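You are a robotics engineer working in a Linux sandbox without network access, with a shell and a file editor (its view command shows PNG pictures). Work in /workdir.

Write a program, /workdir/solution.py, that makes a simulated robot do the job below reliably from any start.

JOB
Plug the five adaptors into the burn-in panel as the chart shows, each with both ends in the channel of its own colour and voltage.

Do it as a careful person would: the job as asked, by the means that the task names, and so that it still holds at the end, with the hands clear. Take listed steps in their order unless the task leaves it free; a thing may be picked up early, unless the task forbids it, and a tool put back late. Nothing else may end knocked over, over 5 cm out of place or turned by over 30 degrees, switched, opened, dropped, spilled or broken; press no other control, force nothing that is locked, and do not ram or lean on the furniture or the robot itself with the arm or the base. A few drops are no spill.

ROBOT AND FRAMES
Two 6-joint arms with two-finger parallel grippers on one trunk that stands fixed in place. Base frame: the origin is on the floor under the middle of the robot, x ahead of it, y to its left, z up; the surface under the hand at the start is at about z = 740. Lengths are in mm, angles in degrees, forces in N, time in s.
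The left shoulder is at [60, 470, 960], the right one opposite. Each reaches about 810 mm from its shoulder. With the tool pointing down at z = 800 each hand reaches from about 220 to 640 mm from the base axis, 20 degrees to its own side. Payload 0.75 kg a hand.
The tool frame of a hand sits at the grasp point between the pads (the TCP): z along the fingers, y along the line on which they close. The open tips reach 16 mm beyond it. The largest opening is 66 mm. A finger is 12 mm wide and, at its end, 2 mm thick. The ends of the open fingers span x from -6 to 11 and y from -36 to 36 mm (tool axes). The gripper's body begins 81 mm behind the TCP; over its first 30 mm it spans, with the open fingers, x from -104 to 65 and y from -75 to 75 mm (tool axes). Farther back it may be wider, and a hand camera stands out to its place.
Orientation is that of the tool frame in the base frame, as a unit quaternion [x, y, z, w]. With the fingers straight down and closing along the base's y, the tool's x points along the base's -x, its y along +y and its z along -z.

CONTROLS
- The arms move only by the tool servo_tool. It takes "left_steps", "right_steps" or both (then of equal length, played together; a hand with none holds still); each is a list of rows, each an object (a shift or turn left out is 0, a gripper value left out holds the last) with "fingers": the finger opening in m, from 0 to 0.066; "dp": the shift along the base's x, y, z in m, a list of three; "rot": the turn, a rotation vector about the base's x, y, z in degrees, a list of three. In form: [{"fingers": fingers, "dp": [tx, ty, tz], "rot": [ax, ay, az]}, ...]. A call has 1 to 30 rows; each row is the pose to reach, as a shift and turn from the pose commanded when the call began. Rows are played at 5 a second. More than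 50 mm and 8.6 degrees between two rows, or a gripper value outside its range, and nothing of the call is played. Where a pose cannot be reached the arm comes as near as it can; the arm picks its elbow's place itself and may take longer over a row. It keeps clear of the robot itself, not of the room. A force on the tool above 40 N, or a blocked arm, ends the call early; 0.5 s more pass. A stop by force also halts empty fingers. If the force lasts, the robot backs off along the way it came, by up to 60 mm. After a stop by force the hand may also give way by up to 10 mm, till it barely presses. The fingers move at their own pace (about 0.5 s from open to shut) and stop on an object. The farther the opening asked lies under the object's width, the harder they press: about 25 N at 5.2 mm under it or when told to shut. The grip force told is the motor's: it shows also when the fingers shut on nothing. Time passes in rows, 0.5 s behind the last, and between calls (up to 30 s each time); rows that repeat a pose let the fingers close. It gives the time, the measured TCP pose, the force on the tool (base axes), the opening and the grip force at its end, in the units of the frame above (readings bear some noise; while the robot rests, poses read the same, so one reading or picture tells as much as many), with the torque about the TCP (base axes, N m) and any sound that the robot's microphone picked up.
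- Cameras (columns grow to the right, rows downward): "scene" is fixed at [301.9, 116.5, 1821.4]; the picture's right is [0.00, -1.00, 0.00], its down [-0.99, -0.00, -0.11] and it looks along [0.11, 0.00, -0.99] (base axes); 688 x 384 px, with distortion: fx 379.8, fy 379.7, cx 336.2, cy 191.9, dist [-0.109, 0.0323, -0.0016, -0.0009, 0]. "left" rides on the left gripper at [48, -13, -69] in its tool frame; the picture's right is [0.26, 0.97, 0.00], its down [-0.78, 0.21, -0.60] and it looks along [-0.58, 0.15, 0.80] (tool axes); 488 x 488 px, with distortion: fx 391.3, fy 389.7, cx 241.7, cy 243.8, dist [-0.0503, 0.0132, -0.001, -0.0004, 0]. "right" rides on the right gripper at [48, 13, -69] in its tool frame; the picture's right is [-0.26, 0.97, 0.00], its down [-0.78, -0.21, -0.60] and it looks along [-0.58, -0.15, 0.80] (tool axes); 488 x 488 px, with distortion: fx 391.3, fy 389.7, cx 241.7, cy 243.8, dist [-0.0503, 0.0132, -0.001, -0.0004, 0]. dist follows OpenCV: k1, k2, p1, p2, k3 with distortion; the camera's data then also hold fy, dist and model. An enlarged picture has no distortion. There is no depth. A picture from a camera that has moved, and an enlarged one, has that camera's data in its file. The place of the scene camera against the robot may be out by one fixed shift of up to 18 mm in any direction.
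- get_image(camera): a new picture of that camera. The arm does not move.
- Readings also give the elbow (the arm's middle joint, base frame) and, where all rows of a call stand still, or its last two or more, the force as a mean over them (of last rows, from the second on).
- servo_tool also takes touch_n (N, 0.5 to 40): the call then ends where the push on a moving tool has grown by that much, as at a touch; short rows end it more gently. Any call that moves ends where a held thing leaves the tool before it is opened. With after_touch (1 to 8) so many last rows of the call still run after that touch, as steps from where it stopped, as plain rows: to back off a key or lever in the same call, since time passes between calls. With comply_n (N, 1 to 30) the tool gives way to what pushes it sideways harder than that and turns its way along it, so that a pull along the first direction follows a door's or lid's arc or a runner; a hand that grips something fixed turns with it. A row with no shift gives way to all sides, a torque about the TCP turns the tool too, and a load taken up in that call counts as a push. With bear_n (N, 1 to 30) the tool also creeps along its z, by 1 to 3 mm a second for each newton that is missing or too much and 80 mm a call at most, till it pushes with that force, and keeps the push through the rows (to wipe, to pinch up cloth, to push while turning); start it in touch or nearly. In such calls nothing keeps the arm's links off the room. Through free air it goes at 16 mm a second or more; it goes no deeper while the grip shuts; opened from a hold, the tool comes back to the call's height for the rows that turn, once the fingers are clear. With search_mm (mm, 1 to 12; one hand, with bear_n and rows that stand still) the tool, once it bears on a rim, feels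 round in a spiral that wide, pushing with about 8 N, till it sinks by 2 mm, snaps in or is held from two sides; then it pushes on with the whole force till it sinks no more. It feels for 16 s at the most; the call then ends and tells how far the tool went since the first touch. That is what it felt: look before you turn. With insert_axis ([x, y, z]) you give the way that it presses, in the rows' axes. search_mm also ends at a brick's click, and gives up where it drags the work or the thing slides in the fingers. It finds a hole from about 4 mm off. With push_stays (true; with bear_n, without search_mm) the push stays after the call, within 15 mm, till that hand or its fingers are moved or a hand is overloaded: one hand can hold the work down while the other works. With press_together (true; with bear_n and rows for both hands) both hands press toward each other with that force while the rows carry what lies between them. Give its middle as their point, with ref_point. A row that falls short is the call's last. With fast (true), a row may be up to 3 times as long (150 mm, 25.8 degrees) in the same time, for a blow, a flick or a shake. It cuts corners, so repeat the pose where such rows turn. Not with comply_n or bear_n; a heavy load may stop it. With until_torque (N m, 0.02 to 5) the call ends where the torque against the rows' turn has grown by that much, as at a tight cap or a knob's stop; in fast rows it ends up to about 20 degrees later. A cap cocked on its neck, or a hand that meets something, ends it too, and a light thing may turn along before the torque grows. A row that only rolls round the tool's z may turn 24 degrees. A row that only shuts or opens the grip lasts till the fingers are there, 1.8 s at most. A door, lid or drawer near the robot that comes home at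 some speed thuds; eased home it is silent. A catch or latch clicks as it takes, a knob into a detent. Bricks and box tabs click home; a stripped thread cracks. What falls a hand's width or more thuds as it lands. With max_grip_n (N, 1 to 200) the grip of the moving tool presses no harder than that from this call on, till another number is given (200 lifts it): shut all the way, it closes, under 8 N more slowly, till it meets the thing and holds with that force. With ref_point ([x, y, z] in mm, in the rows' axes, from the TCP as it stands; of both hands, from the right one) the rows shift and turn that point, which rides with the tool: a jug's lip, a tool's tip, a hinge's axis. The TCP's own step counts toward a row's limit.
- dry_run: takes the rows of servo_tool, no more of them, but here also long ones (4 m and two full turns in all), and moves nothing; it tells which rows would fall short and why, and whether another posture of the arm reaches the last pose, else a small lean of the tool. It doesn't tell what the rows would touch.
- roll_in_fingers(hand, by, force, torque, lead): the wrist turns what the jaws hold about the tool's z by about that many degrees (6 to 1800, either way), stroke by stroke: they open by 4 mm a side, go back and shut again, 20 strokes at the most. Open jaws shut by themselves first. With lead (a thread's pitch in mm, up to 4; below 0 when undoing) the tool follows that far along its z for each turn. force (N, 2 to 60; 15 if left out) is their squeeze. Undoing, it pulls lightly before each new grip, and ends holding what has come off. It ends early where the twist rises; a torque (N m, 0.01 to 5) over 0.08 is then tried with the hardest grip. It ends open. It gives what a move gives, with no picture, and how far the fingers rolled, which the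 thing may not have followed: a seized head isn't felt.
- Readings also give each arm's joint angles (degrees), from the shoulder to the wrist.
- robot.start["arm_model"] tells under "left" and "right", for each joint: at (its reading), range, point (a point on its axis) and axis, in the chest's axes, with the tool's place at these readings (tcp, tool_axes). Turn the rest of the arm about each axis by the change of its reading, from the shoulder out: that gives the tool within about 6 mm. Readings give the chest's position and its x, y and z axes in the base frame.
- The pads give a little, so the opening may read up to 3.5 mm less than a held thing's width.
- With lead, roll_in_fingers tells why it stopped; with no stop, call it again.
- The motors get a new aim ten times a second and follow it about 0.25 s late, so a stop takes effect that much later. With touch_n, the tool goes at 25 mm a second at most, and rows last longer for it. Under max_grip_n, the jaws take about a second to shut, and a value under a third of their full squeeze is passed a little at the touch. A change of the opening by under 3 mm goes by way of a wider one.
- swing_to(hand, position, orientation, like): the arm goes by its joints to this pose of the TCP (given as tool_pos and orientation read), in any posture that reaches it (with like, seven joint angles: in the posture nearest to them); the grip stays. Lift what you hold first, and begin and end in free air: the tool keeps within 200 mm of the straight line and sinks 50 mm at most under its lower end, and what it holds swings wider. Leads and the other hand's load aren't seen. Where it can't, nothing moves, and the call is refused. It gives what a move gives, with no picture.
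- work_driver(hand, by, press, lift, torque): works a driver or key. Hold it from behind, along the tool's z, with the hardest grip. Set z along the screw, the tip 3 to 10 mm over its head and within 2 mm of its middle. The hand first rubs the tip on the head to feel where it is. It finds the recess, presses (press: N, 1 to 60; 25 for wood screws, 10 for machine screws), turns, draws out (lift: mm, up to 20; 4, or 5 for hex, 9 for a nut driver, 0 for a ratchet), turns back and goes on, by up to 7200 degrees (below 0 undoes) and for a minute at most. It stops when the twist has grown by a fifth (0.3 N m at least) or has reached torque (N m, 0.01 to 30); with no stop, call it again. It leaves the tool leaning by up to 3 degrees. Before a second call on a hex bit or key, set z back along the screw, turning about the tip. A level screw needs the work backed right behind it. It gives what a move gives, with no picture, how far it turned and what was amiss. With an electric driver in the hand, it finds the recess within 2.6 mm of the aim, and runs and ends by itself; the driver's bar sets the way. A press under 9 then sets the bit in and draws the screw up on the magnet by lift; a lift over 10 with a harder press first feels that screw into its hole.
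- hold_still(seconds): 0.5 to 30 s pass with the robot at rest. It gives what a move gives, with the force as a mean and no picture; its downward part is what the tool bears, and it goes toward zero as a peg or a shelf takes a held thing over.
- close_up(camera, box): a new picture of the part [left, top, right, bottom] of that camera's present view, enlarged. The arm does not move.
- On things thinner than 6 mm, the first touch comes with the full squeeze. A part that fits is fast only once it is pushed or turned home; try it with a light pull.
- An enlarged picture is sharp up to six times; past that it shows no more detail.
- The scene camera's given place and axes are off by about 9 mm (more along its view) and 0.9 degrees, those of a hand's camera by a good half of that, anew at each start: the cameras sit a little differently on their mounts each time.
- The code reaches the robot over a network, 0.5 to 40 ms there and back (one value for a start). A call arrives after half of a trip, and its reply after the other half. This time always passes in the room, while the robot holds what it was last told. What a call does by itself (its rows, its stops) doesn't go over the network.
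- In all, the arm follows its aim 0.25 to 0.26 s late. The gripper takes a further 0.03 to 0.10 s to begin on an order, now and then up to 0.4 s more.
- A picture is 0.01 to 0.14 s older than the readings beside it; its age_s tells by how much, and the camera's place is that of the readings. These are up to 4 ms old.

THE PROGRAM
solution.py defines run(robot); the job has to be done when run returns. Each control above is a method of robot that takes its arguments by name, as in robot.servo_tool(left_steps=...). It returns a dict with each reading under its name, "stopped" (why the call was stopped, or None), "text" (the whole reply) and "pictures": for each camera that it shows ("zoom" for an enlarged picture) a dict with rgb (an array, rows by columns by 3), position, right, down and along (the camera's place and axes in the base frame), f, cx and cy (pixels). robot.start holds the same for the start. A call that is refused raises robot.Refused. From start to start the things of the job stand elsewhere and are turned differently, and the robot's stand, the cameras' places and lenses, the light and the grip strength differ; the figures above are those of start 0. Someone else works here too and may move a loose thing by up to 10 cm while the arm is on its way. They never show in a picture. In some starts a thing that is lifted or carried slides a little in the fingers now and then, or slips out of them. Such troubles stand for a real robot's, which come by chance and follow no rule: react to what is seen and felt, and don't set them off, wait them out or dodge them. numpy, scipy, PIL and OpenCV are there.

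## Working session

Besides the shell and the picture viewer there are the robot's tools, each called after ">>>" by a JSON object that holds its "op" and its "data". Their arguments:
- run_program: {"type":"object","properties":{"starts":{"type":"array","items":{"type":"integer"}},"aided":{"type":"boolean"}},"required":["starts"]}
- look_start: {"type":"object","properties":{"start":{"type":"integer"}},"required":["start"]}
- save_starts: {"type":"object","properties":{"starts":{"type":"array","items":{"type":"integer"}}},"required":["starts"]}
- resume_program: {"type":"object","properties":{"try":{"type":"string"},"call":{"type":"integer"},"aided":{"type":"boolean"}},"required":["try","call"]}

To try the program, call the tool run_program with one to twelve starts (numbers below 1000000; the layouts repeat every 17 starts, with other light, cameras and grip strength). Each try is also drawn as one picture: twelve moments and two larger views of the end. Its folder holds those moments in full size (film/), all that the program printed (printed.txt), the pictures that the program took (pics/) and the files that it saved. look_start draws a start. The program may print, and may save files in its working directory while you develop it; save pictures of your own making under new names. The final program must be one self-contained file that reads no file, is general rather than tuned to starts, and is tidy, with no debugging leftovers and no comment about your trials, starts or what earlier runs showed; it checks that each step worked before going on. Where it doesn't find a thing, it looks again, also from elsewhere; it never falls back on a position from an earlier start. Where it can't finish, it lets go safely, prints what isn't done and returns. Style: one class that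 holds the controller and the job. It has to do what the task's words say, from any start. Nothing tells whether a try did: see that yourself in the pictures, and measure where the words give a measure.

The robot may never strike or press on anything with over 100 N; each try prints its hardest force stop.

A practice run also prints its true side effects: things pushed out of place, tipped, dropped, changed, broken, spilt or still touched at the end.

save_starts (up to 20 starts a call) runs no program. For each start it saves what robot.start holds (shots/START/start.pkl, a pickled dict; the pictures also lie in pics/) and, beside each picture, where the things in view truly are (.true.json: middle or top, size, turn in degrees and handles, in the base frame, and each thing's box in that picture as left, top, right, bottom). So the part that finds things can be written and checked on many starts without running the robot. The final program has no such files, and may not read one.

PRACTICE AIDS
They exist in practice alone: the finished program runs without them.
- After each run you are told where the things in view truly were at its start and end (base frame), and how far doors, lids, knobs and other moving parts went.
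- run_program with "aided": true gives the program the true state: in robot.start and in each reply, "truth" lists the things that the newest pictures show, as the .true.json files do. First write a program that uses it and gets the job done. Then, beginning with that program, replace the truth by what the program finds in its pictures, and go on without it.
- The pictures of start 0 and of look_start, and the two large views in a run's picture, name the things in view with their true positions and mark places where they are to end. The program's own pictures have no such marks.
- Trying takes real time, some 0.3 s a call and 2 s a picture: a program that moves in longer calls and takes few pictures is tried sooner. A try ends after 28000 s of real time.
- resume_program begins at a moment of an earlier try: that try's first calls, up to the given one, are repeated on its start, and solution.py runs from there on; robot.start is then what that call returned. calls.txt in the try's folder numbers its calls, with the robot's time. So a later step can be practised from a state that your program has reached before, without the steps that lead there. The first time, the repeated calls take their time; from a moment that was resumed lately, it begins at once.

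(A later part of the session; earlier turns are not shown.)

```bash
cd /workdir/dev; cat t25.py; cat t28.py; sed -i 's/(39,)/(37,38)/' t25.py t28.py; python t25.py | tail -20; python t28.py black load | head -70
```

```text
import glob,re,pickle,numpy as np
rows=[]
for d in sorted(sum((glob.glob('../runs/%03d_*'%k) for k in (39,)),[])):
    try: t=open(d+'/trace.txt').read(); start,rec=pickle.load(open(d+'/rec.pkl','rb'))
    except: continue
    times=np.array([r[3]['time'] for r in rec]); cur=None
    for line in t.splitlines():
        w=line.split()
        if len(w)<2: continue
        if w[1]=='pick_up': pu=w[2:6]
        if w[1]=='insert': cur=[None,0,*pu,d[8:]]
        if cur and w[1]=='find_way_in':
            cur[1]+=1
            if cur[0] is None: cur[0]=rec[np.abs(times-int(w[0])).argmin()][3][cur[2]+'_joint angles'][3]
        if cur and w[1] in('confirm','recover'):
            if cur[1]: rows.append(tuple(cur))
            cur=None
rows.sort()
for r in rows[:30]: print(r)
e=np.array([r[0] for r in rows]); n=np.array([r[1] for r in rows])
for a,b in ((0,45),(45,55),(55,65),(65,80),(80,100),(100,140)): m=(e>=a)&(e<b); print(a,b,m.sum(),(n[m]>1).mean().round(2),n[m].mean().round(2))
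for c in 'white blue black yellow red'.split():
    for k in ('mains','load'):
        m=np.array([r[3]==c and r[4]==k for r in rows]); print(c,k,m.sum(),e[m].mean().round(),(n[m]>1).mean().round(2),n[m].mean().round(2),sorted(n[m].tolist())[-8:])
import glob,re,sys
for d in sorted(sum((glob.glob('../runs/%03d_*'%k) for k in (39,)),[])):
    t=open(d+'/trace.txt').read().splitlines(); on=False; out=[]; pu=None
    for line in t:
        w=line.split()
        if w[1]=='pick_up': pu=w[2:6]
        if w[1]=='insert': on=pu[1:3]==sys.argv[1:3]; out=[]; last=None
        if not on: continue
        if w[1]=='held': out.append('H'+line.split('held')[1].split('(')[0].strip().replace(' ',',').replace(',,',',').replace(',,',','))
        if w[1]=='look': out.append('L%s:%s/%s'%(w[2],w[4],w[5]))
        if w[1]=='.': last=re.search(r'\[(.*?)\]',line).group(1).split()
        if w[1]=='find_way_in': out.append(w[3][0]+'('+','.join(last)+')')
        if w[1]=='HEARD': out.append('SNAP')
        if w[1] in('confirm','recover'):
            on=False
            if sum(o[0] in 'TF' for o in out)>1 or len(sys.argv)>3: print(d[8:],pu[3],' '.join(out))
(52.4, 1, 'right', 'yellow', 'load', '27', '038_start2018')
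(52.6, 1, 'right', 'yellow', 'load', '36', '038_start2017')
(52.8, 1, 'left', 'yellow', 'mains', '27', '037_start1010')
(53.8, 1, 'left', 'yellow', 'mains', '27', '038_start2024')
0 45 13 0.23 2.54
45 55 23 0.09 1.22
55 65 14 0.0 1.0
65 80 50 0.18 1.84
80 100 85 0.13 1.35
100 140 54 0.09 1.17
white mains 24 112.0 0.17 1.33 [1, 1, 1, 1, 2, 2, 3, 5]
white load 24 106.0 0.0 1.0 [1, 1, 1, 1, 1, 1, 1, 1]
blue mains 24 97.0 0.21 1.38 [1, 1, 1, 2, 2, 2, 3, 5]
blue load 24 88.0 0.17 1.62 [1, 1, 1, 1, 4, 5, 5, 5]
black mains 23 85.0 0.04 1.04 [1, 1, 1, 1, 1, 1, 1, 2]
black load 23 72.0 0.35 2.61 [2, 2, 4, 5, 5, 5, 10, 12]
yellow mains 24 55.0 0.08 1.21 [1, 1, 1, 1, 1, 1, 2, 5]
yellow load 25 43.0 0.12 1.8 [1, 1, 1, 1, 1, 4, 5, 14]
red mains 24 72.0 0.0 1.0 [1, 1, 1, 1, 1, 1, 1, 1]
red load 24 82.0 0.12 1.46 [1, 1, 1, 1, 1, 4, 4, 6]
037_start1010 24 L96:108/0.98 H[-14.,-0.1,-1.7] L97:89/0.98 H[-14.2,-0.2,-1.4] F(4.3,0.2,-1.2) F(1.,0.1,-0.7) F(0.5,0.,0.3) F(3.8,-0.6,0.) L98:117/0.96 H[-14.7,-0.3,-0.8] L99:93/0.99 H[-15.,-0.4,-0.5] T(5.5,0.1,-0.8) SNAP
037_start2007 27 L75:115/0.98 H[-16.5,0.,-2.8] L76:74/0.94 H[-16.5,0.,-2.8] F(2.,-1.5,-0.3) F(1.5,-1.3,-0.6) F(0.1,-1.2,1.) F(4.2,-1.8,-0.1) L77:118/0.96 H[-16.9,0.,-2.5] L78:75/0.94 H[-16.2,-0.1,-2.2] F(1.9,-2.8,0.) F(-0.1,-2.4,0.7) F(2.3,-2.8,0.) F(-1.2,-1.9,1.7) F(1.6,-2.4,-0.7) L79:109/0.96 H[-17.2,-0.1,-2.2] L80:73/0.95 H[-17.7,-0.1,-1.9] T(4.6,-2.1,-0.1) SNAP
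037_start2010 27 L77:99/1.0 H[-14.8,0.,-1.1] L78:58/0.98 H[-15.5,-0.,-0.1] F(4.4,-0.6,-1.1) F(3.6,-0.7,-0.9) F(0.9,-0.5,2.7) F(-2.,-0.8,-2.8) L79:106/0.99 H[-15.9,-0.1,1.,] L80:78/0.93 H[-16.1,-0.1,0.9] T(5.,-0.5,-0.7) SNAP
038_start2013 24 L100:76/0.99 H[-15.5,-0.1,-1.3] L101:57/0.97 H[-16.2,-0.1,-0.5] F(2.6,-2.1,-0.8) F(2.1,-0.7,-1.3) F(0.5,-1.1,0.1) T(4.8,-0.6,-2.1) SNAP
038_start2019 24 L78:114/0.99 H[-14.3,-0.1,-0.7] L79:85/0.98 H[-15.,-0.3,0.3] F(3.7,-0.1,-0.8) F(4.2,0.4,0.4) F(1.5,0.4,3.1) F(-2.3,-1.5,-2.4) L80:119/0.98 H[-15.9,-0.5,1.6] L81:100/0.98 H[-16.3,-0.6,1.6] T(5.1,0.3,0.3) SNAP
038_start2020 24 L75:115/0.99 H[-14.3,-0.1,-0.6] L76:72/0.95 H[-15.2,-0.3,0.2] F(3.7,-0.1,-0.2) T(4.9,0.3,-0.5) SNAP
038_start2022 27 L75:116/0.97 H[-13.4,-0.1,-1.5] L76:73/0.91 H[-13.8,-0.1,-1.,] F(3.1,0.2,1.1) T(5.3,-0.2,-0.2) SNAP
038_start2027 30 L79:108/0.93 H[-13.8,0.1,-3.,] L80:77/0.95 H[-14.6,0.,-2.2] F(2.2,-1.7,-0.1) F(1.8,-1.2,-1.8) F(0.3,-2.7,2.) F(1.2,-0.3,-3.9) L81:113/0.95 H[-14.7,-0.,-4.,] L82:70/0.93 H[-14.8,0.,-3.8] F(3.5,-0.4,-1.1) F(3.1,-0.2,-1.3) F(1.5,-0.9,-1.3) F(-2.4,-0.7,0.6) F(0.1,-2.8,-3.3) L83:111/0.94 H[-14.6,-0.,-3.5] L84:80/0.99 H[-13.8,-0.,-3.3] F(2.7,-1.5,-1.1) F(-1.3,-0.3,2.1) T(6.1,-1.8,-0.8) SNAP
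```

```bash
cd /workdir/dev; for r in 038_start2019:78 037_start2010:77; do d=${r%:*}; n=${r#*:}; awk -v n=$n '$2=="look"&&$3==n{on=1} on{print} on&&/confirm/{exit}' ../runs/$d/trace.txt | cut -c1-130 | head -64; echo; done; python t28.py yellow load; python t28.py red load; python t28.py blue load
```

```text
  390     look 78 l 114 0.99  [-43.4 -30.4  81. ] d [0.4 1.2 0.1] [-0.2 -0.1 -0.3]
  390    held [-14.3  -0.1  -0.7] (-29 -30 81 y0)
  392     look 79 l 85 0.98  [-32.3 -30.6  53.6] d [-0.2 -0.6 -0. ] [-0.1 -0.2 -0.3]
  392    held [-15.   -0.3   0.3] (-17 -30 53 y-0)
  392     . None [-6.6 -0.2 -1.6] [4.9, -4.7, -1.6]
  393     . None [-6.2  0.3 -1.1] [3.1, -4.2, -3.2]
  394     . None [-1.6 -0.5  0.3] [-4.6, 4.3, 0.5]
  395     . 0 [ 0.5  0.6 -0.4] [-5.9, 4.6, 0.9]
  396     . 1.5 [ 2.3 -1.1  0.4] [-4.6, 3.5, 1.7]
  396     . 3 [ 2.7 -1.7 -0.4] [-10.8, 7.0, 1.2]
  397     . 5 [ 3.6 -0.1 -1.1] [2.3, -5.7, -4.8]
  398     . 8 [ 3.7 -0.1 -0.8] [-10.2, 5.2, -8.2]
  398    find_way_in -> False
  400     . 0 [-7.1 -2.  -0.4] [5.8, -4.9, -2.9]
  400     . None [-5.4 -0.3  0.2] [-4.9, 4.3, 1.7]
  401     . None [-2.3 -0.2 -0.9] [-5.1, 4.4, 1.2]
  402     . 0 [ 0.2 -1.  -0.1] [-5.2, 4.9, 1.4]
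  403     . 1.5 [ 1.9  0.3 -1.2] [-8.5, 7.1, 2.4]
  404     . 3 [ 2.4  0.1 -0.9] [-0.5, -2.1, -6.6]
  405     . 5 [ 2.5  0.2 -0.8] [-8.9, 4.7, -6.8]
  406     . 8 [4.2 0.4 0.4] [-9.6, 5.7, -6.8]
  406    find_way_in -> False
  407     . 0 [-7.2 -1.   0.3] [5.5, -5.4, -3.7]
  408     . None [-6.1 -1.1  2.2] [-5.6, 6.1, 1.6]
  409     . None [-2.8 -0.8  1.8] [-4.6, 4.3, 0.6]
  410     . 0 [-1.9 -1.7  0.8] [-6.3, 5.2, 0.7]
  410     . 1.5 [-0.5  0.3  0.9] [2.7, -6.5, -2.1]
  411     . 3 [-0.2  0.3  1.5] [-5.7, 2.3, -6.1]
  412     . 5 [-0.   0.4  1.7] [-8.8, 5.7, -4.6]
  413     . 8 [1.5 0.4 3.1] [-11.7, 6.7, -4.5]
  413    find_way_in -> False
  414     . 0 [-5.5 -0.9  2.7] [5.9, -5.2, -2.6]
  415     . None [-5.3 -0.5 -1.6] [-5.1, 5.2, 1.7]
  416     . None [-2.5 -0.7 -1.8] [-6.9, 5.7, 2.6]
  416     . 0 [-2.6 -1.6 -3.3] [-8.1, 5.5, 1.8]
  417     . 1.5 [-2.7 -1.5 -3.3] [3.9, -5.5, -3.2]
  418     . 3 [-2.6 -1.6 -3.2] [2.8, -6.3, -3.4]
  419     . 5 [-2.6 -1.4 -2.9] [-0.7, -3.4, -4.9]
  420     . 8 [-2.3 -1.5 -2.4] [-0.9, -6.0, -4.3]
  420    find_way_in -> False
  421     . 0 [-7.4 -2.5 -0.7] [4.9, -5.4, -1.9]
  422     look 80 l 119 0.98  [-44.1 -32.2  83.3] d [3.3 0.3 0.1] [0.1 0.2 0.3]
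  422    held [-15.9  -0.5   1.6] (-28 -32 80 y0 p6 r0)
  423     look 81 l 100 0.98  [-32.1 -31.9  58.9] d [-0.5 -1.4  0.2] [-0.3  0.2 -0.6]
  423    held [-16.3  -0.6   1.6] (-16 -31 58 y-0)
  424     . None [-4.5  0.5 -0.2] [-4.6, 5.0, 0.6]
  425     . None [-2.3 -0.1 -0.6] [-4.2, 4.2, 0.4]
  426     . 0 [ 1.2  0.  -0.9] [-4.5, 4.3, 1.5]
  426     . 1.5 [5.1 0.3 0.3] [-5.8, 4.4, 1.3]
  426    find_way_in -> True
  428     . 10 [ 9.7  0.4 -0. ] [-15.9, 10.3, 1.7]
  429     . 13 [11.8  0.5 -0.1] [-16.3, 9.1, -3.9]
  429     HEARD snap
  429     . 16 [13.7  0.5 -0.1] [-20.9, 11.4, 2.4]
  431     . 1 [13.5  0.6 -0. ] [-2.5, 0.8, 1.3]
  432     . None [13.1  2.2 -6.9] [0.2, 0.8, 1.2]
  435     . 8 [12.5  1.1 -7.4] [-14.3, 6.7, -1.6]
  436     . 11 [12.9  1.1 -7.6] [-7.1, -2.7, 2.5]
  437     . 14 [12.7  1.  -7.5] [-19.1, 7.7, -3.9]
  438     . 1 [12.8  1.1 -7.4] [-2.4, 0.3, -3.8]
  440   confirm left black load

  411     look 77 l 99 1.0  [-42.6 -30.9  82.3] d [2.5 0.4 0.5] [-0.2  0.4 -0. ]
  411    held [-14.8   0.   -1.1] (-28 -31 83 y-1)
  413     look 78 l 58 0.98  [-34.  -30.9  52.7] d [-0.9 -0.6 -0.3] [-0.  -0.3 -0.2]
  413    held [-15.5  -0.   -0.1] (-18 -31 52 y-0)
  414     . None [-5.2 -0.5 -0.6] [6.2, -4.8, -2.8]
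  414     . None [-1.7  0.8 -0.2] [-5.4, 4.9, 0.9]
  415     . 0 [ 0.5 -0.2  0.4] [-5.6, 4.8, 0.3]
  416     . 1.5 [ 3.4 -0.3 -1.7] [-5.2, 3.9, 0.1]
  417     . 3 [ 3.7 -0.5 -1.8] [-6.1, 3.7, -6.4]
  418     . 5 [ 3.8 -0.6 -1.6] [-7.1, 4.2, -7.3]
  419     . 8 [ 4.4 -0.6 -1.1] [-4.5, 0.8, -8.5]
  419    find_way_in -> False
  420     . 0 [-6.2 -1.4 -1.5] [6.5, -6.3, -3.4]
  421     . None [-5.5 -1.   0.9] [-2.4, 0.6, -2.2]
  422     . None [-3.3 -0.2 -0.7] [-6.7, 4.7, 0.4]
  422     . 0 [-0.4  0.1 -0.8] [-7.0, 5.5, 1.0]
  423     . 1.5 [ 1.8 -0.3 -1.1] [-9.9, 6.5, 1.2]
  424     . 3 [ 2.3 -0.5 -0.9] [-11.7, 8.5, -1.0]
  425     . 5 [ 2.9 -0.5 -0.9] [-0.8, -2.8, -5.7]
  426     . 8 [ 3.6 -0.7 -0.9] [-5.6, 1.0, -6.2]
  426    find_way_in -> False
  427     . 0 [-4.  -1.  -0.7] [5.8, -4.4, -2.9]
  428     . None [-7.8 -2.2  1. ] [5.4, -4.8, -2.3]
  429     . None [-3.4  0.7  2.1] [6.5, -6.8, -2.6]
  430     . None [-1.7 -1.   1.3] [-5.3, 5.1, 1.2]
  430     . 0 [-0.5 -0.6  0.1] [-9.1, 7.0, 2.3]
  431     . 1.5 [-0.2 -0.6 -0.1] [3.0, -4.4, -3.1]
  432     . 3 [-0.1 -0.6  0.5] [-5.3, 1.7, -7.8]
  433     . 5 [0.3 0.  0.1] [2.9, -6.9, -4.7]
  434     . 8 [ 0.9 -0.5  2.7] [-9.7, 3.4, -7.6]
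  434    find_way_in -> False
  435     . 0 [-4.3  0.2  3.4] [5.6, -5.6, -2.0]
  436     . None [-4.1 -1.2 -1.3] [-3.5, 4.5, 2.0]
  437     . None [-4.6  0.  -2. ] [-2.3, 2.3, 0.3]
  438     . None [-2.5  1.1 -3.1] [-5.5, 6.2, 1.3]
  438     . 0 [-2.1  0.4 -3.8] [-8.3, 5.5, 2.1]
  439     . 1.5 [-2.1  0.1 -2.5] [-8.4, 6.3, -1.1]
  440     . 3 [-2.1 -0.1 -2.6] [-2.1, -1.7, -2.3]
  441     . 5 [-1.9 -0.4 -2.7] [-1.5, -2.9, -2.0]
  442     . 8 [-2.  -0.8 -2.8] [-3.4, -3.5, -3.2]
  442    find_way_in -> False
  443     . 0 [-6.5 -0.9 -1.9] [6.1, -5.3, -2.5]
  444     look 79 l 106 0.99  [-44.3 -32.   83.1] d [ 3.4 -0.3  0.6] [-0.3  0.4 -0. ]
  444    held [-15.9  -0.1   1. ] (-29 -32 80 y-1 p8 r-0)
  445     look 80 l 78 0.93  [-36.9 -32.7  55.4] d [-3.7 -2.8 -1.2] [-0.4  0.4 -0.6]
  445    held [-16.1  -0.1   0.9] (-21 -33 54 y-1)
  446     . None [-4.5  1.8 -1.1] [-4.2, 4.7, 1.4]
  448     . None [-5.7 -0.8  0.2] [-3.2, 2.7, 0.9]
  448     . None [-1.7  1.3 -1.8] [-5.4, 4.5, 0.5]
  449     . 0 [ 0.6 -0.4 -1.3] [-5.7, 5.8, 0.6]
  450     . 1.5 [ 3.3 -0.1 -0.5] [-5.5, 4.6, 2.0]
  450     . 3 [ 5.  -0.5 -0.7] [-9.2, 6.8, 0.8]
  450    find_way_in -> True
  451     . 10 [ 7.9 -0.6 -1. ] [-14.5, 9.0, 1.0]
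  452     HEARD snap
  452     . 13 [11.5 -0.6 -1.5] [-13.2, 8.0, -2.0]
  453     . 1 [11.9 -0.2 -1.1] [-2.3, 1.9, -0.8]
  455     . None [13.6 -1.4 -0.3] [-1.6, 0.3, 1.6]
  458     . 8 [13.3 -0.9 -1.5] [-15.1, 8.3, 2.1]
  458     . 11 [13.3 -1.2 -1.6] [-14.8, 6.4, 1.0]
  459     . 14 [13.3 -1.3 -1.7] [-15.8, 5.5, -1.6]
  460     . 1 [13.2 -0.6 -1.4] [-4.0, 2.7, -0.6]
  463   confirm left black load

037_start2009 24 L96:40/0.98 H[-17.,0.1,-2.8] L97:40/1.0 H[-17.2,0.,-2.7] F(2.9,1.1,-0.1) F(3.6,1.1,-0.2) F(0.7,0.9,0.4) F(2.9,1.1,-0.5) L98:46/0.98 H[-17.2,0.,-2.7] L99:37/1.0 H[-16.9,-0.,-2.8] T(4.5,1.3,-0.3) SNAP
037_start2015 24 L113:41/1.0 H[-15.7,-0.,-2.2] L114:39/1.0 H[-15.5,-0.1,-2.3] F(4.,0.4,-0.6) F(1.9,0.4,0.2) F(1.2,0.,2.1) T(5.9,0.3,1.1) SNAP
037_start2017 24 L102:49/0.96 H[-12.9,0.,-3.9] L103:52/1.0 H[-12.7,0.1,-4.1] T(5.9,3.4,0.3) T(5.7,3.9,4.2) T(5.3,1.4,1.7) T(6.,-1.3,-3.) L104:0/0.0 H[-12.7,0.1,-4.1] L105:38/1.0 H[-12.7,0.1,-4.1] T(5.8,-0.1,5.) F(1.8,-8.5,7.6) T(7.1,2.9,7.3) T(5.2,-2.3,2.3) T(9.3,-1.1,3.7) L106:35/0.83 H[-12.7,0.1,-4.1] L107:40/0.91 H[-12.7,0.1,-4.1] T(7.6,-3.8,-2.1) T(5.,-1.6,-3.9) T(5.5,-4.7,-6.8) T(8.9,-3.,2.) T(7.8,0.6,1.9)
037_start2009 27 L26:95/0.99 H[-15.,0.3,-2.9] L27:56/0.89 H[-15.5,0.1,-2.6] F(1.5,0.6,-0.1) F(3.6,1.,-0.3) F(-0.5,0.8,-0.) T(6.7,0.9,-1.2) SNAP
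037_start2017 24 L31:95/0.98 H[-13.8,0.2,-3.6] L32:58/1.0 H[-13.8,0.1,-3.8] F(4.2,0.9,0.1) F(2.4,1.,-0.5) F(0.,0.5,0.9) F(1.2,0.8,0.2) L33:93/0.98 H[-13.5,0.2,-3.2] L34:59/0.97 H[-13.4,0.,-3.4] F(4.4,0.8,-0.8) T(5.6,1.2,-0.9) SNAP
038_start2020 24 L26:54/0.98 H[-15.4,-0.1,-3.4] L27:44/1.0 H[-15.3,-0.1,-3.4] F(4.3,0.8,-0.2) F(1.6,0.5,0.1) F(0.1,0.7,1.4) T(6.1,0.5,0.) SNAP
037_start1010 15 L71:115/0.98 H[-13.6,-0.,-2.6] L72:84/0.97 H[-13.9,-0.1,-2.2] F(4.4,-0.7,-0.4) F(2.9,-0.9,-0.2) F(2.3,-0.7,1.4) SNAP T(4.7,-0.6,-1.7)
037_start2010 27 L50:157/0.98 H[-15.8,0.1,-2.9] L51:92/0.99 H[-16.1,0.1,-2.7] F(3.5,-1.1,-0.3) F(2.3,-1.3,-0.6) F(0.3,-1.2,2.) F(-1.1,-1.6,-2.3) L52:165/0.98 H[-15.6,0.1,-2.,] L53:104/0.97 H[-14.7,0.1,-2.6] T(5.3,-0.6,-0.5) SNAP
038_start2013 15 L71:86/1.0 H[-13.7,0.1,-3.6] L72:68/1.0 H[-13.8,0.2,-3.4] F(4.5,-1.2,-0.) F(0.8,-1.,-0.7) F(0.5,-1.,0.7) F(2.,-1.2,0.4) L73:118/1.0 H[-13.6,0.1,-3.1] L74:74/1.0 H[-13.5,0.2,-3.1] T(4.7,-0.9,-0.3) SNAP
038_start2027 27 L50:157/0.98 H[-15.1,-0.2,-1.1] L51:102/0.99 H[-15.3,-0.3,-0.9] F(4.2,-0.9,-0.6) F(3.8,-1.,-0.4) F(-0.3,-0.4,1.7) F(2.9,-0.5,0.8) L52:176/0.95 H[-15.1,-0.,-0.6] L53:115/0.99 H[-14.8,0.2,-0.9] T(5.6,-1.3,0.) SNAP
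```

```bash
cd /workdir/dev; cp core.py core_v12.py; cp job.py job_v12.py; cat core.py job.py debug.py > ../solution.py; python -c "print([(s,s%17) for s in (2047,2064,2081,2098,2115,2040,2042,2048)])"
```

```text
[(2047, 7), (2064, 7), (2081, 7), (2098, 7), (2115, 7), (2040, 0), (2042, 2), (2048, 8)]
```

>>> {"op": "run_program", "data": {"starts": [2047,2064,2081,2098,2115,2040,2042,2048]}}

```text
start 2047: the program ran to its end; ended at 679 s after 620 calls; force stops 0; side effects: none; picture: runs/040_start2047/film.png
truly, at the start (base frame, mm): adaptor lead middle [302.0, 184.0, 743.0]; mains adaptor middle [411.0, 258.0, 752.0], turned -66.0 degrees; barrel plug middle [441.0, 214.0, 746.0], turned -71.0 degrees; adaptor lead middle [307.0, 356.0, 743.0]; mains adaptor middle [441.0, 371.0, 752.0], turned -96.0 degrees; barrel plug middle [439.0, 319.0, 746.0], turned -96.0 degrees; adaptor lead middle [312.0, 64.0, 743.0]; mains adaptor middle [441.0, 21.0, 752.0], turned -119.0 degrees; barrel plug middle [418.0, -25.0, 746.0], turned -120.0 degrees; adaptor lead middle [320.0, -77.0, 743.0]; mains adaptor middle [449.0, -115.0, 752.0], turned -118.0 degrees; barrel plug middle [428.0, -162.0, 746.0], turned -118.0 degrees; adaptor lead middle [336.0, 97.0, 744.0]; mains adaptor middle [457.0, 157.0, 752.0], turned -76.0 degrees; barrel plug middle [474.0, 108.0, 746.0], turned -76.0 degrees; bus bar middle [358.0, -375.0, 755.0], turned -90.0 degrees
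truly, at the end (base frame, mm): adaptor lead middle [399.0, 382.0, 767.0]; mains adaptor middle [527.0, 408.0, 795.0], turned -90.0 degrees; barrel plug middle [531.0, 348.0, 795.0], turned -90.0 degrees; adaptor lead middle [399.0, 248.0, 767.0]; mains adaptor middle [527.0, 284.0, 795.0], turned -90.0 degrees; barrel plug middle [531.0, 224.0, 795.0], turned -90.0 degrees; adaptor lead middle [403.0, 140.0, 763.0]; mains adaptor middle [527.0, 160.0, 795.0], turned -89.0 degrees; barrel plug middle [531.0, 100.0, 795.0], turned -90.0 degrees; adaptor lead middle [399.0, 12.0, 766.0]; mains adaptor middle [527.0, 36.0, 795.0], turned -89.0 degrees; barrel plug middle [531.0, -24.0, 795.0], turned -90.0 degrees; adaptor lead middle [404.0, -105.0, 768.0]; mains adaptor middle [527.0, -88.0, 795.0], turned -91.0 degrees; barrel plug middle [531.0, -148.0, 795.0], turned -90.0 degrees; bus bar middle [358.0, -375.0, 755.0], turned -90.0 degrees
red load: the plug has moved
black mains: the plug has moved
black load: the plug has turned in the fingers
All five adaptors are plugged in.

start 2064: the program ran to its end; ended at 659 s after 593 calls; force stops 0; side effects: none; picture: runs/040_start2064/film.png
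truly, at the start (base frame, mm): adaptor lead middle [302.0, 184.0, 743.0]; mains adaptor middle [411.0, 257.0, 752.0], turned -66.0 degrees; barrel plug middle [441.0, 214.0, 746.0], turned -71.0 degrees; adaptor lead middle [307.0, 356.0, 743.0]; mains adaptor middle [441.0, 370.0, 752.0], turned -96.0 degrees; barrel plug middle [439.0, 318.0, 746.0], turned -96.0 degrees; adaptor lead middle [312.0, 64.0, 743.0]; mains adaptor middle [441.0, 21.0, 752.0], turned -119.0 degrees; barrel plug middle [418.0, -25.0, 746.0], turned -120.0 degrees; adaptor lead middle [320.0, -77.0, 743.0]; mains adaptor middle [449.0, -115.0, 752.0], turned -118.0 degrees; barrel plug middle [428.0, -163.0, 746.0], turned -118.0 degrees; adaptor lead middle [336.0, 97.0, 744.0]; mains adaptor middle [457.0, 157.0, 752.0], turned -76.0 degrees; barrel plug middle [474.0, 108.0, 746.0], turned -76.0 degrees; bus bar middle [358.0, -375.0, 755.0], turned -90.0 degrees
truly, at the end (base frame, mm): adaptor lead middle [399.0, 381.0, 767.0]; mains adaptor middle [527.0, 408.0, 795.0], turned -90.0 degrees; barrel plug middle [531.0, 348.0, 795.0], turned -90.0 degrees; adaptor lead middle [399.0, 247.0, 767.0]; mains adaptor middle [527.0, 284.0, 795.0], turned -90.0 degrees; barrel plug middle [531.0, 224.0, 795.0], turned -89.0 degrees; adaptor lead middle [406.0, 141.0, 764.0]; mains adaptor middle [527.0, 160.0, 795.0], turned -90.0 degrees; barrel plug middle [531.0, 100.0, 795.0], turned -89.0 degrees; adaptor lead middle [399.0, 14.0, 766.0]; mains adaptor middle [527.0, 36.0, 795.0], turned -91.0 degrees; barrel plug middle [531.0, -24.0, 795.0], turned -90.0 degrees; adaptor lead middle [406.0, -128.0, 765.0]; mains adaptor middle [527.0, -88.0, 795.0], turned -91.0 degrees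; barrel plug middle [531.0, -148.0, 795.0], turned -90.0 degrees; bus bar middle [358.0, -375.0, 755.0], turned -90.0 degrees
All five adaptors are plugged in.

start 2081: the program ran to its end; ended at 602 s after 543 calls; force stops 0; side effects: none; picture: runs/040_start2081/film.png
truly, at the start (base frame, mm): adaptor lead middle [302.0, 184.0, 743.0]; mains adaptor middle [411.0, 257.0, 752.0], turned -66.0 degrees; barrel plug middle [441.0, 214.0, 746.0], turned -71.0 degrees; adaptor lead middle [307.0, 356.0, 743.0]; mains adaptor middle [441.0, 370.0, 752.0], turned -96.0 degrees; barrel plug middle [439.0, 318.0, 746.0], turned -96.0 degrees; adaptor lead middle [312.0, 64.0, 743.0]; mains adaptor middle [441.0, 21.0, 752.0], turned -119.0 degrees; barrel plug middle [418.0, -25.0, 746.0], turned -120.0 degrees; adaptor lead middle [320.0, -77.0, 743.0]; mains adaptor middle [449.0, -115.0, 752.0], turned -118.0 degrees; barrel plug middle [428.0, -163.0, 746.0], turned -118.0 degrees; adaptor lead middle [336.0, 97.0, 744.0]; mains adaptor middle [457.0, 157.0, 752.0], turned -76.0 degrees; barrel plug middle [474.0, 108.0, 746.0], turned -76.0 degrees; bus bar middle [358.0, -375.0, 755.0], turned -90.0 degrees
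truly, at the end (base frame, mm): adaptor lead middle [399.0, 381.0, 767.0]; mains adaptor middle [527.0, 408.0, 795.0], turned -90.0 degrees; barrel plug middle [531.0, 348.0, 795.0], turned -90.0 degrees; adaptor lead middle [399.0, 247.0, 767.0]; mains adaptor middle [527.0, 284.0, 795.0], turned -89.0 degrees; barrel plug middle [531.0, 224.0, 795.0], turned -89.0 degrees; adaptor lead middle [406.0, 132.0, 762.0]; mains adaptor middle [527.0, 160.0, 795.0], turned -90.0 degrees; barrel plug middle [531.0, 100.0, 795.0], turned -90.0 degrees; adaptor lead middle [399.0, 12.0, 767.0]; mains adaptor middle [527.0, 36.0, 795.0], turned -89.0 degrees; barrel plug middle [531.0, -24.0, 795.0], turned -91.0 degrees; adaptor lead middle [470.0, -50.0, 772.0]; mains adaptor middle [527.0, -88.0, 795.0], turned -90.0 degrees; barrel plug middle [531.0, -148.0, 795.0], turned -92.0 degrees; bus bar middle [358.0, -375.0, 755.0], turned -90.0 degrees
red load: the plug has moved
All five adaptors are plugged in.

start 2098: the program ran to its end; ended at 646 s after 573 calls; force stops 0; side effects: none; picture: runs/040_start2098/film.png
truly, at the start (base frame, mm): adaptor lead middle [302.0, 184.0, 743.0]; mains adaptor middle [411.0, 258.0, 752.0], turned -66.0 degrees; barrel plug middle [441.0, 214.0, 746.0], turned -71.0 degrees; adaptor lead middle [307.0, 356.0, 743.0]; mains adaptor middle [441.0, 371.0, 752.0], turned -96.0 degrees; barrel plug middle [439.0, 319.0, 746.0], turned -96.0 degrees; adaptor lead middle [312.0, 64.0, 743.0]; mains adaptor middle [441.0, 21.0, 752.0], turned -119.0 degrees; barrel plug middle [418.0, -25.0, 746.0], turned -120.0 degrees; adaptor lead middle [320.0, -77.0, 743.0]; mains adaptor middle [449.0, -115.0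, 752.0], turned -118.0 degrees; barrel plug middle [428.0, -162.0, 746.0], turned -118.0 degrees; adaptor lead middle [336.0, 97.0, 744.0]; mains adaptor middle [457.0, 157.0, 752.0], turned -76.0 degrees; barrel plug middle [474.0, 108.0, 746.0], turned -76.0 degrees; bus bar middle [358.0, -375.0, 755.0], turned -90.0 degrees
truly, at the end (base frame, mm): adaptor lead middle [399.0, 381.0, 767.0]; mains adaptor middle [527.0, 408.0, 795.0], turned -90.0 degrees; barrel plug middle [531.0, 348.0, 795.0], turned -90.0 degrees; adaptor lead middle [400.0, 264.0, 767.0]; mains adaptor middle [527.0, 284.0, 795.0], turned -90.0 degrees; barrel plug middle [531.0, 224.0, 795.0], turned -89.0 degrees; adaptor lead middle [405.0, 142.0, 763.0]; mains adaptor middle [527.0, 160.0, 795.0], turned -89.0 degrees; barrel plug middle [531.0, 100.0, 795.0], turned -89.0 degrees; adaptor lead middle [399.0, 10.0, 766.0]; mains adaptor middle [527.0, 36.0, 795.0], turned -90.0 degrees; barrel plug middle [531.0, -24.0, 795.0], turned -90.0 degrees; adaptor lead middle [399.0, -124.0, 766.0]; mains adaptor middle [527.0, -88.0, 795.0], turned -90.0 degrees; barrel plug middle [531.0, -148.0, 795.0], turned -91.0 degrees; bus bar middle [358.0, -375.0, 755.0], turned -90.0 degrees
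All five adaptors are plugged in.

start 2115: the program ran to its end; ended at 585 s after 517 calls; force stops 0; side effects: none; picture: runs/040_start2115/film.png
truly, at the start (base frame, mm): adaptor lead middle [302.0, 184.0, 743.0]; mains adaptor middle [411.0, 258.0, 752.0], turned -66.0 degrees; barrel plug middle [441.0, 214.0, 746.0], turned -71.0 degrees; adaptor lead middle [307.0, 356.0, 743.0]; mains adaptor middle [441.0, 371.0, 752.0], turned -96.0 degrees; barrel plug middle [439.0, 319.0, 746.0], turned -96.0 degrees; adaptor lead middle [312.0, 64.0, 743.0]; mains adaptor middle [441.0, 21.0, 752.0], turned -119.0 degrees; barrel plug middle [418.0, -25.0, 746.0], turned -120.0 degrees; adaptor lead middle [320.0, -77.0, 743.0]; mains adaptor middle [449.0, -115.0, 752.0], turned -118.0 degrees; barrel plug middle [428.0, -162.0, 746.0], turned -118.0 degrees; adaptor lead middle [336.0, 97.0, 744.0]; mains adaptor middle [457.0, 157.0, 752.0], turned -76.0 degrees; barrel plug middle [474.0, 108.0, 746.0], turned -76.0 degrees
truly, at the end (base frame, mm): adaptor lead middle [399.0, 381.0, 767.0]; mains adaptor middle [527.0, 408.0, 795.0], turned -90.0 degrees; barrel plug middle [531.0, 348.0, 795.0], turned -89.0 degrees; adaptor lead middle [400.0, 264.0, 767.0]; mains adaptor middle [527.0, 284.0, 795.0], turned -90.0 degrees; barrel plug middle [531.0, 224.0, 795.0], turned -90.0 degrees; adaptor lead middle [403.0, 138.0, 763.0]; mains adaptor middle [527.0, 160.0, 795.0], turned -90.0 degrees; barrel plug middle [531.0, 100.0, 795.0], turned -89.0 degrees; adaptor lead middle [399.0, 10.0, 767.0]; mains adaptor middle [527.0, 36.0, 795.0], turned -90.0 degrees; barrel plug middle [531.0, -24.0, 795.0], turned -90.0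 degrees; adaptor lead middle [403.0, -109.0, 767.0]; mains adaptor middle [527.0, -88.0, 795.0], turned -91.0 degrees; barrel plug middle [531.0, -148.0, 795.0], turned -90.0 degrees; bus bar middle [358.0, -375.0, 755.0], turned -90.0 degrees
All five adaptors are plugged in.

start 2040: the program ran to its end; ended at 590 s after 515 calls; force stops 0; side effects: none; picture: runs/040_start2040/film.png
truly, at the start (base frame, mm): adaptor lead middle [330.0, 246.0, 744.0]; mains adaptor middle [463.0, 264.0, 752.0], turned -92.0 degrees; barrel plug middle [464.0, 212.0, 746.0], turned -93.0 degrees; adaptor lead middle [336.0, 315.0, 744.0]; mains adaptor middle [439.0, 401.0, 752.0], turned -59.0 degrees; barrel plug middle [468.0, 357.0, 746.0], turned -65.0 degrees; adaptor lead middle [334.0, 52.0, 743.0]; mains adaptor middle [465.0, 21.0, 752.0], turned -114.0 degrees; barrel plug middle [446.0, -28.0, 746.0], turned -116.0 degrees; adaptor lead middle [290.0, -140.0, 743.0]; mains adaptor middle [411.0, -82.0, 752.0], turned -76.0 degrees; barrel plug middle [427.0, -131.0, 746.0], turned -76.0 degrees; adaptor lead middle [317.0, 123.0, 744.0]; mains adaptor middle [455.0, 137.0, 752.0], turned -92.0 degrees; barrel plug middle [447.0, 86.0, 746.0], turned -97.0 degrees
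truly, at the end (base frame, mm): adaptor lead middle [402.0, 396.0, 765.0]; mains adaptor middle [527.0, 408.0, 795.0], turned -90.0 degrees; barrel plug middle [531.0, 348.0, 795.0], turned -90.0 degrees; adaptor lead middle [400.0, 255.0, 767.0]; mains adaptor middle [527.0, 284.0, 795.0], turned -90.0 degrees; barrel plug middle [531.0, 224.0, 795.0], turned -89.0 degrees; adaptor lead middle [399.0, 138.0, 767.0]; mains adaptor middle [527.0, 160.0, 795.0], turned -90.0 degrees; barrel plug middle [531.0, 100.0, 795.0], turned -89.0 degrees; adaptor lead middle [399.0, 10.0, 766.0]; mains adaptor middle [527.0, 36.0, 795.0], turned -90.0 degrees; barrel plug middle [531.0, -24.0, 795.0], turned -91.0 degrees; adaptor lead middle [400.0, -129.0, 766.0]; mains adaptor middle [527.0, -88.0, 795.0], turned -90.0 degrees; barrel plug middle [531.0, -148.0, 795.0], turned -91.0 degrees; bus bar middle [358.0, -375.0, 755.0], turned -90.0 degrees
All five adaptors are plugged in.

start 2042: the program ran to its end; ended at 586 s after 512 calls; force stops 0; side effects: none; picture: runs/040_start2042/film.png
truly, at the start (base frame, mm): adaptor lead middle [315.0, 326.0, 743.0]; mains adaptor middle [448.0, 302.0, 752.0], turned -112.0 degrees; barrel plug middle [432.0, 252.0, 746.0], turned -112.0 degrees; adaptor lead middle [355.0, 354.0, 744.0]; mains adaptor middle [469.0, 426.0, 752.0], turned -70.0 degrees; barrel plug middle [491.0, 379.0, 746.0], turned -69.0 degrees; adaptor lead middle [314.0, -27.0, 743.0]; mains adaptor middle [442.0, 23.0, 752.0], turned -79.0 degrees; barrel plug middle [449.0, -28.0, 746.0], turned -84.0 degrees; adaptor lead middle [310.0, -99.0, 744.0]; mains adaptor middle [444.0, -95.0, 752.0], turned -99.0 degrees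; barrel plug middle [440.0, -147.0, 746.0], turned -100.0 degrees; adaptor lead middle [309.0, 169.0, 743.0]; mains adaptor middle [441.0, 196.0, 752.0], turned -90.0 degrees; barrel plug middle [445.0, 145.0, 746.0], turned -90.0 degrees; bus bar middle [358.0, -375.0, 755.0], turned -90.0 degrees
truly, at the end (base frame, mm): adaptor lead middle [406.0, 348.0, 766.0]; mains adaptor middle [527.0, 408.0, 795.0], turned -90.0 degrees; barrel plug middle [531.0, 348.0, 795.0], turned -90.0 degrees; adaptor lead middle [416.0, 302.0, 767.0]; mains adaptor middle [527.0, 284.0, 795.0], turned -90.0 degrees; barrel plug middle [531.0, 224.0, 795.0], turned -90.0 degrees; adaptor lead middle [399.0, 135.0, 767.0]; mains adaptor middle [527.0, 160.0, 795.0], turned -89.0 degrees; barrel plug middle [531.0, 100.0, 795.0], turned -89.0 degrees; adaptor lead middle [399.0, 11.0, 767.0]; mains adaptor middle [527.0, 36.0, 795.0], turned -91.0 degrees; barrel plug middle [531.0, -24.0, 795.0], turned -90.0 degrees; adaptor lead middle [399.0, -119.0, 766.0]; mains adaptor middle [527.0, -88.0, 795.0], turned -90.0 degrees; barrel plug middle [531.0, -148.0, 795.0], turned -90.0 degrees; bus bar middle [358.0, -375.0, 755.0], turned -90.0 degrees
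All five adaptors are plugged in.

start 2048: the program ran to its end; ended at 640 s after 568 calls; force stops 0; side effects: none; picture: runs/040_start2048/film.png
truly, at the start (base frame, mm): adaptor lead middle [328.0, 219.0, 744.0]; mains adaptor middle [447.0, 282.0, 752.0], turned -73.0 degrees; barrel plug middle [465.0, 233.0, 746.0], turned -74.0 degrees; adaptor lead middle [323.0, 344.0, 743.0]; mains adaptor middle [443.0, 404.0, 752.0], turned -75.0 degrees; barrel plug middle [460.0, 355.0, 746.0], turned -75.0 degrees; adaptor lead middle [299.0, -47.0, 743.0]; mains adaptor middle [424.0, 1.0, 752.0], turned -81.0 degrees; barrel plug middle [437.0, -50.0, 746.0], turned -81.0 degrees; adaptor lead middle [327.0, -190.0, 743.0]; mains adaptor middle [440.0, -116.0, 752.0], turned -69.0 degrees; barrel plug middle [462.0, -163.0, 746.0], turned -69.0 degrees; adaptor lead middle [350.0, 186.0, 744.0]; mains adaptor middle [488.0, 176.0, 752.0], turned -107.0 degrees; barrel plug middle [470.0, 127.0, 746.0], turned -97.0 degrees; earth bar middle [390.0, -375.0, 753.0], turned -90.0 degrees
truly, at the end (base frame, mm): adaptor lead middle [399.0, 380.0, 766.0]; mains adaptor middle [527.0, 408.0, 795.0], turned -90.0 degrees; barrel plug middle [531.0, 348.0, 795.0], turned -90.0 degrees; adaptor lead middle [399.0, 248.0, 767.0]; mains adaptor middle [527.0, 284.0, 795.0], turned -89.0 degrees; barrel plug middle [531.0, 224.0, 795.0], turned -90.0 degrees; adaptor lead middle [399.0, 137.0, 767.0]; mains adaptor middle [527.0, 160.0, 795.0], turned -89.0 degrees; barrel plug middle [531.0, 100.0, 795.0], turned -89.0 degrees; adaptor lead middle [399.0, 9.0, 767.0]; mains adaptor middle [527.0, 36.0, 795.0], turned -90.0 degrees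; barrel plug middle [531.0, -24.0, 795.0], turned -90.0 degrees; adaptor lead middle [399.0, -121.0, 765.0]; mains adaptor middle [527.0, -88.0, 795.0], turned -90.0 degrees; barrel plug middle [531.0, -148.0, 795.0], turned -90.0 degrees; bus bar middle [358.0, -375.0, 755.0], turned -90.0 degrees
All five adaptors are plugged in.
```

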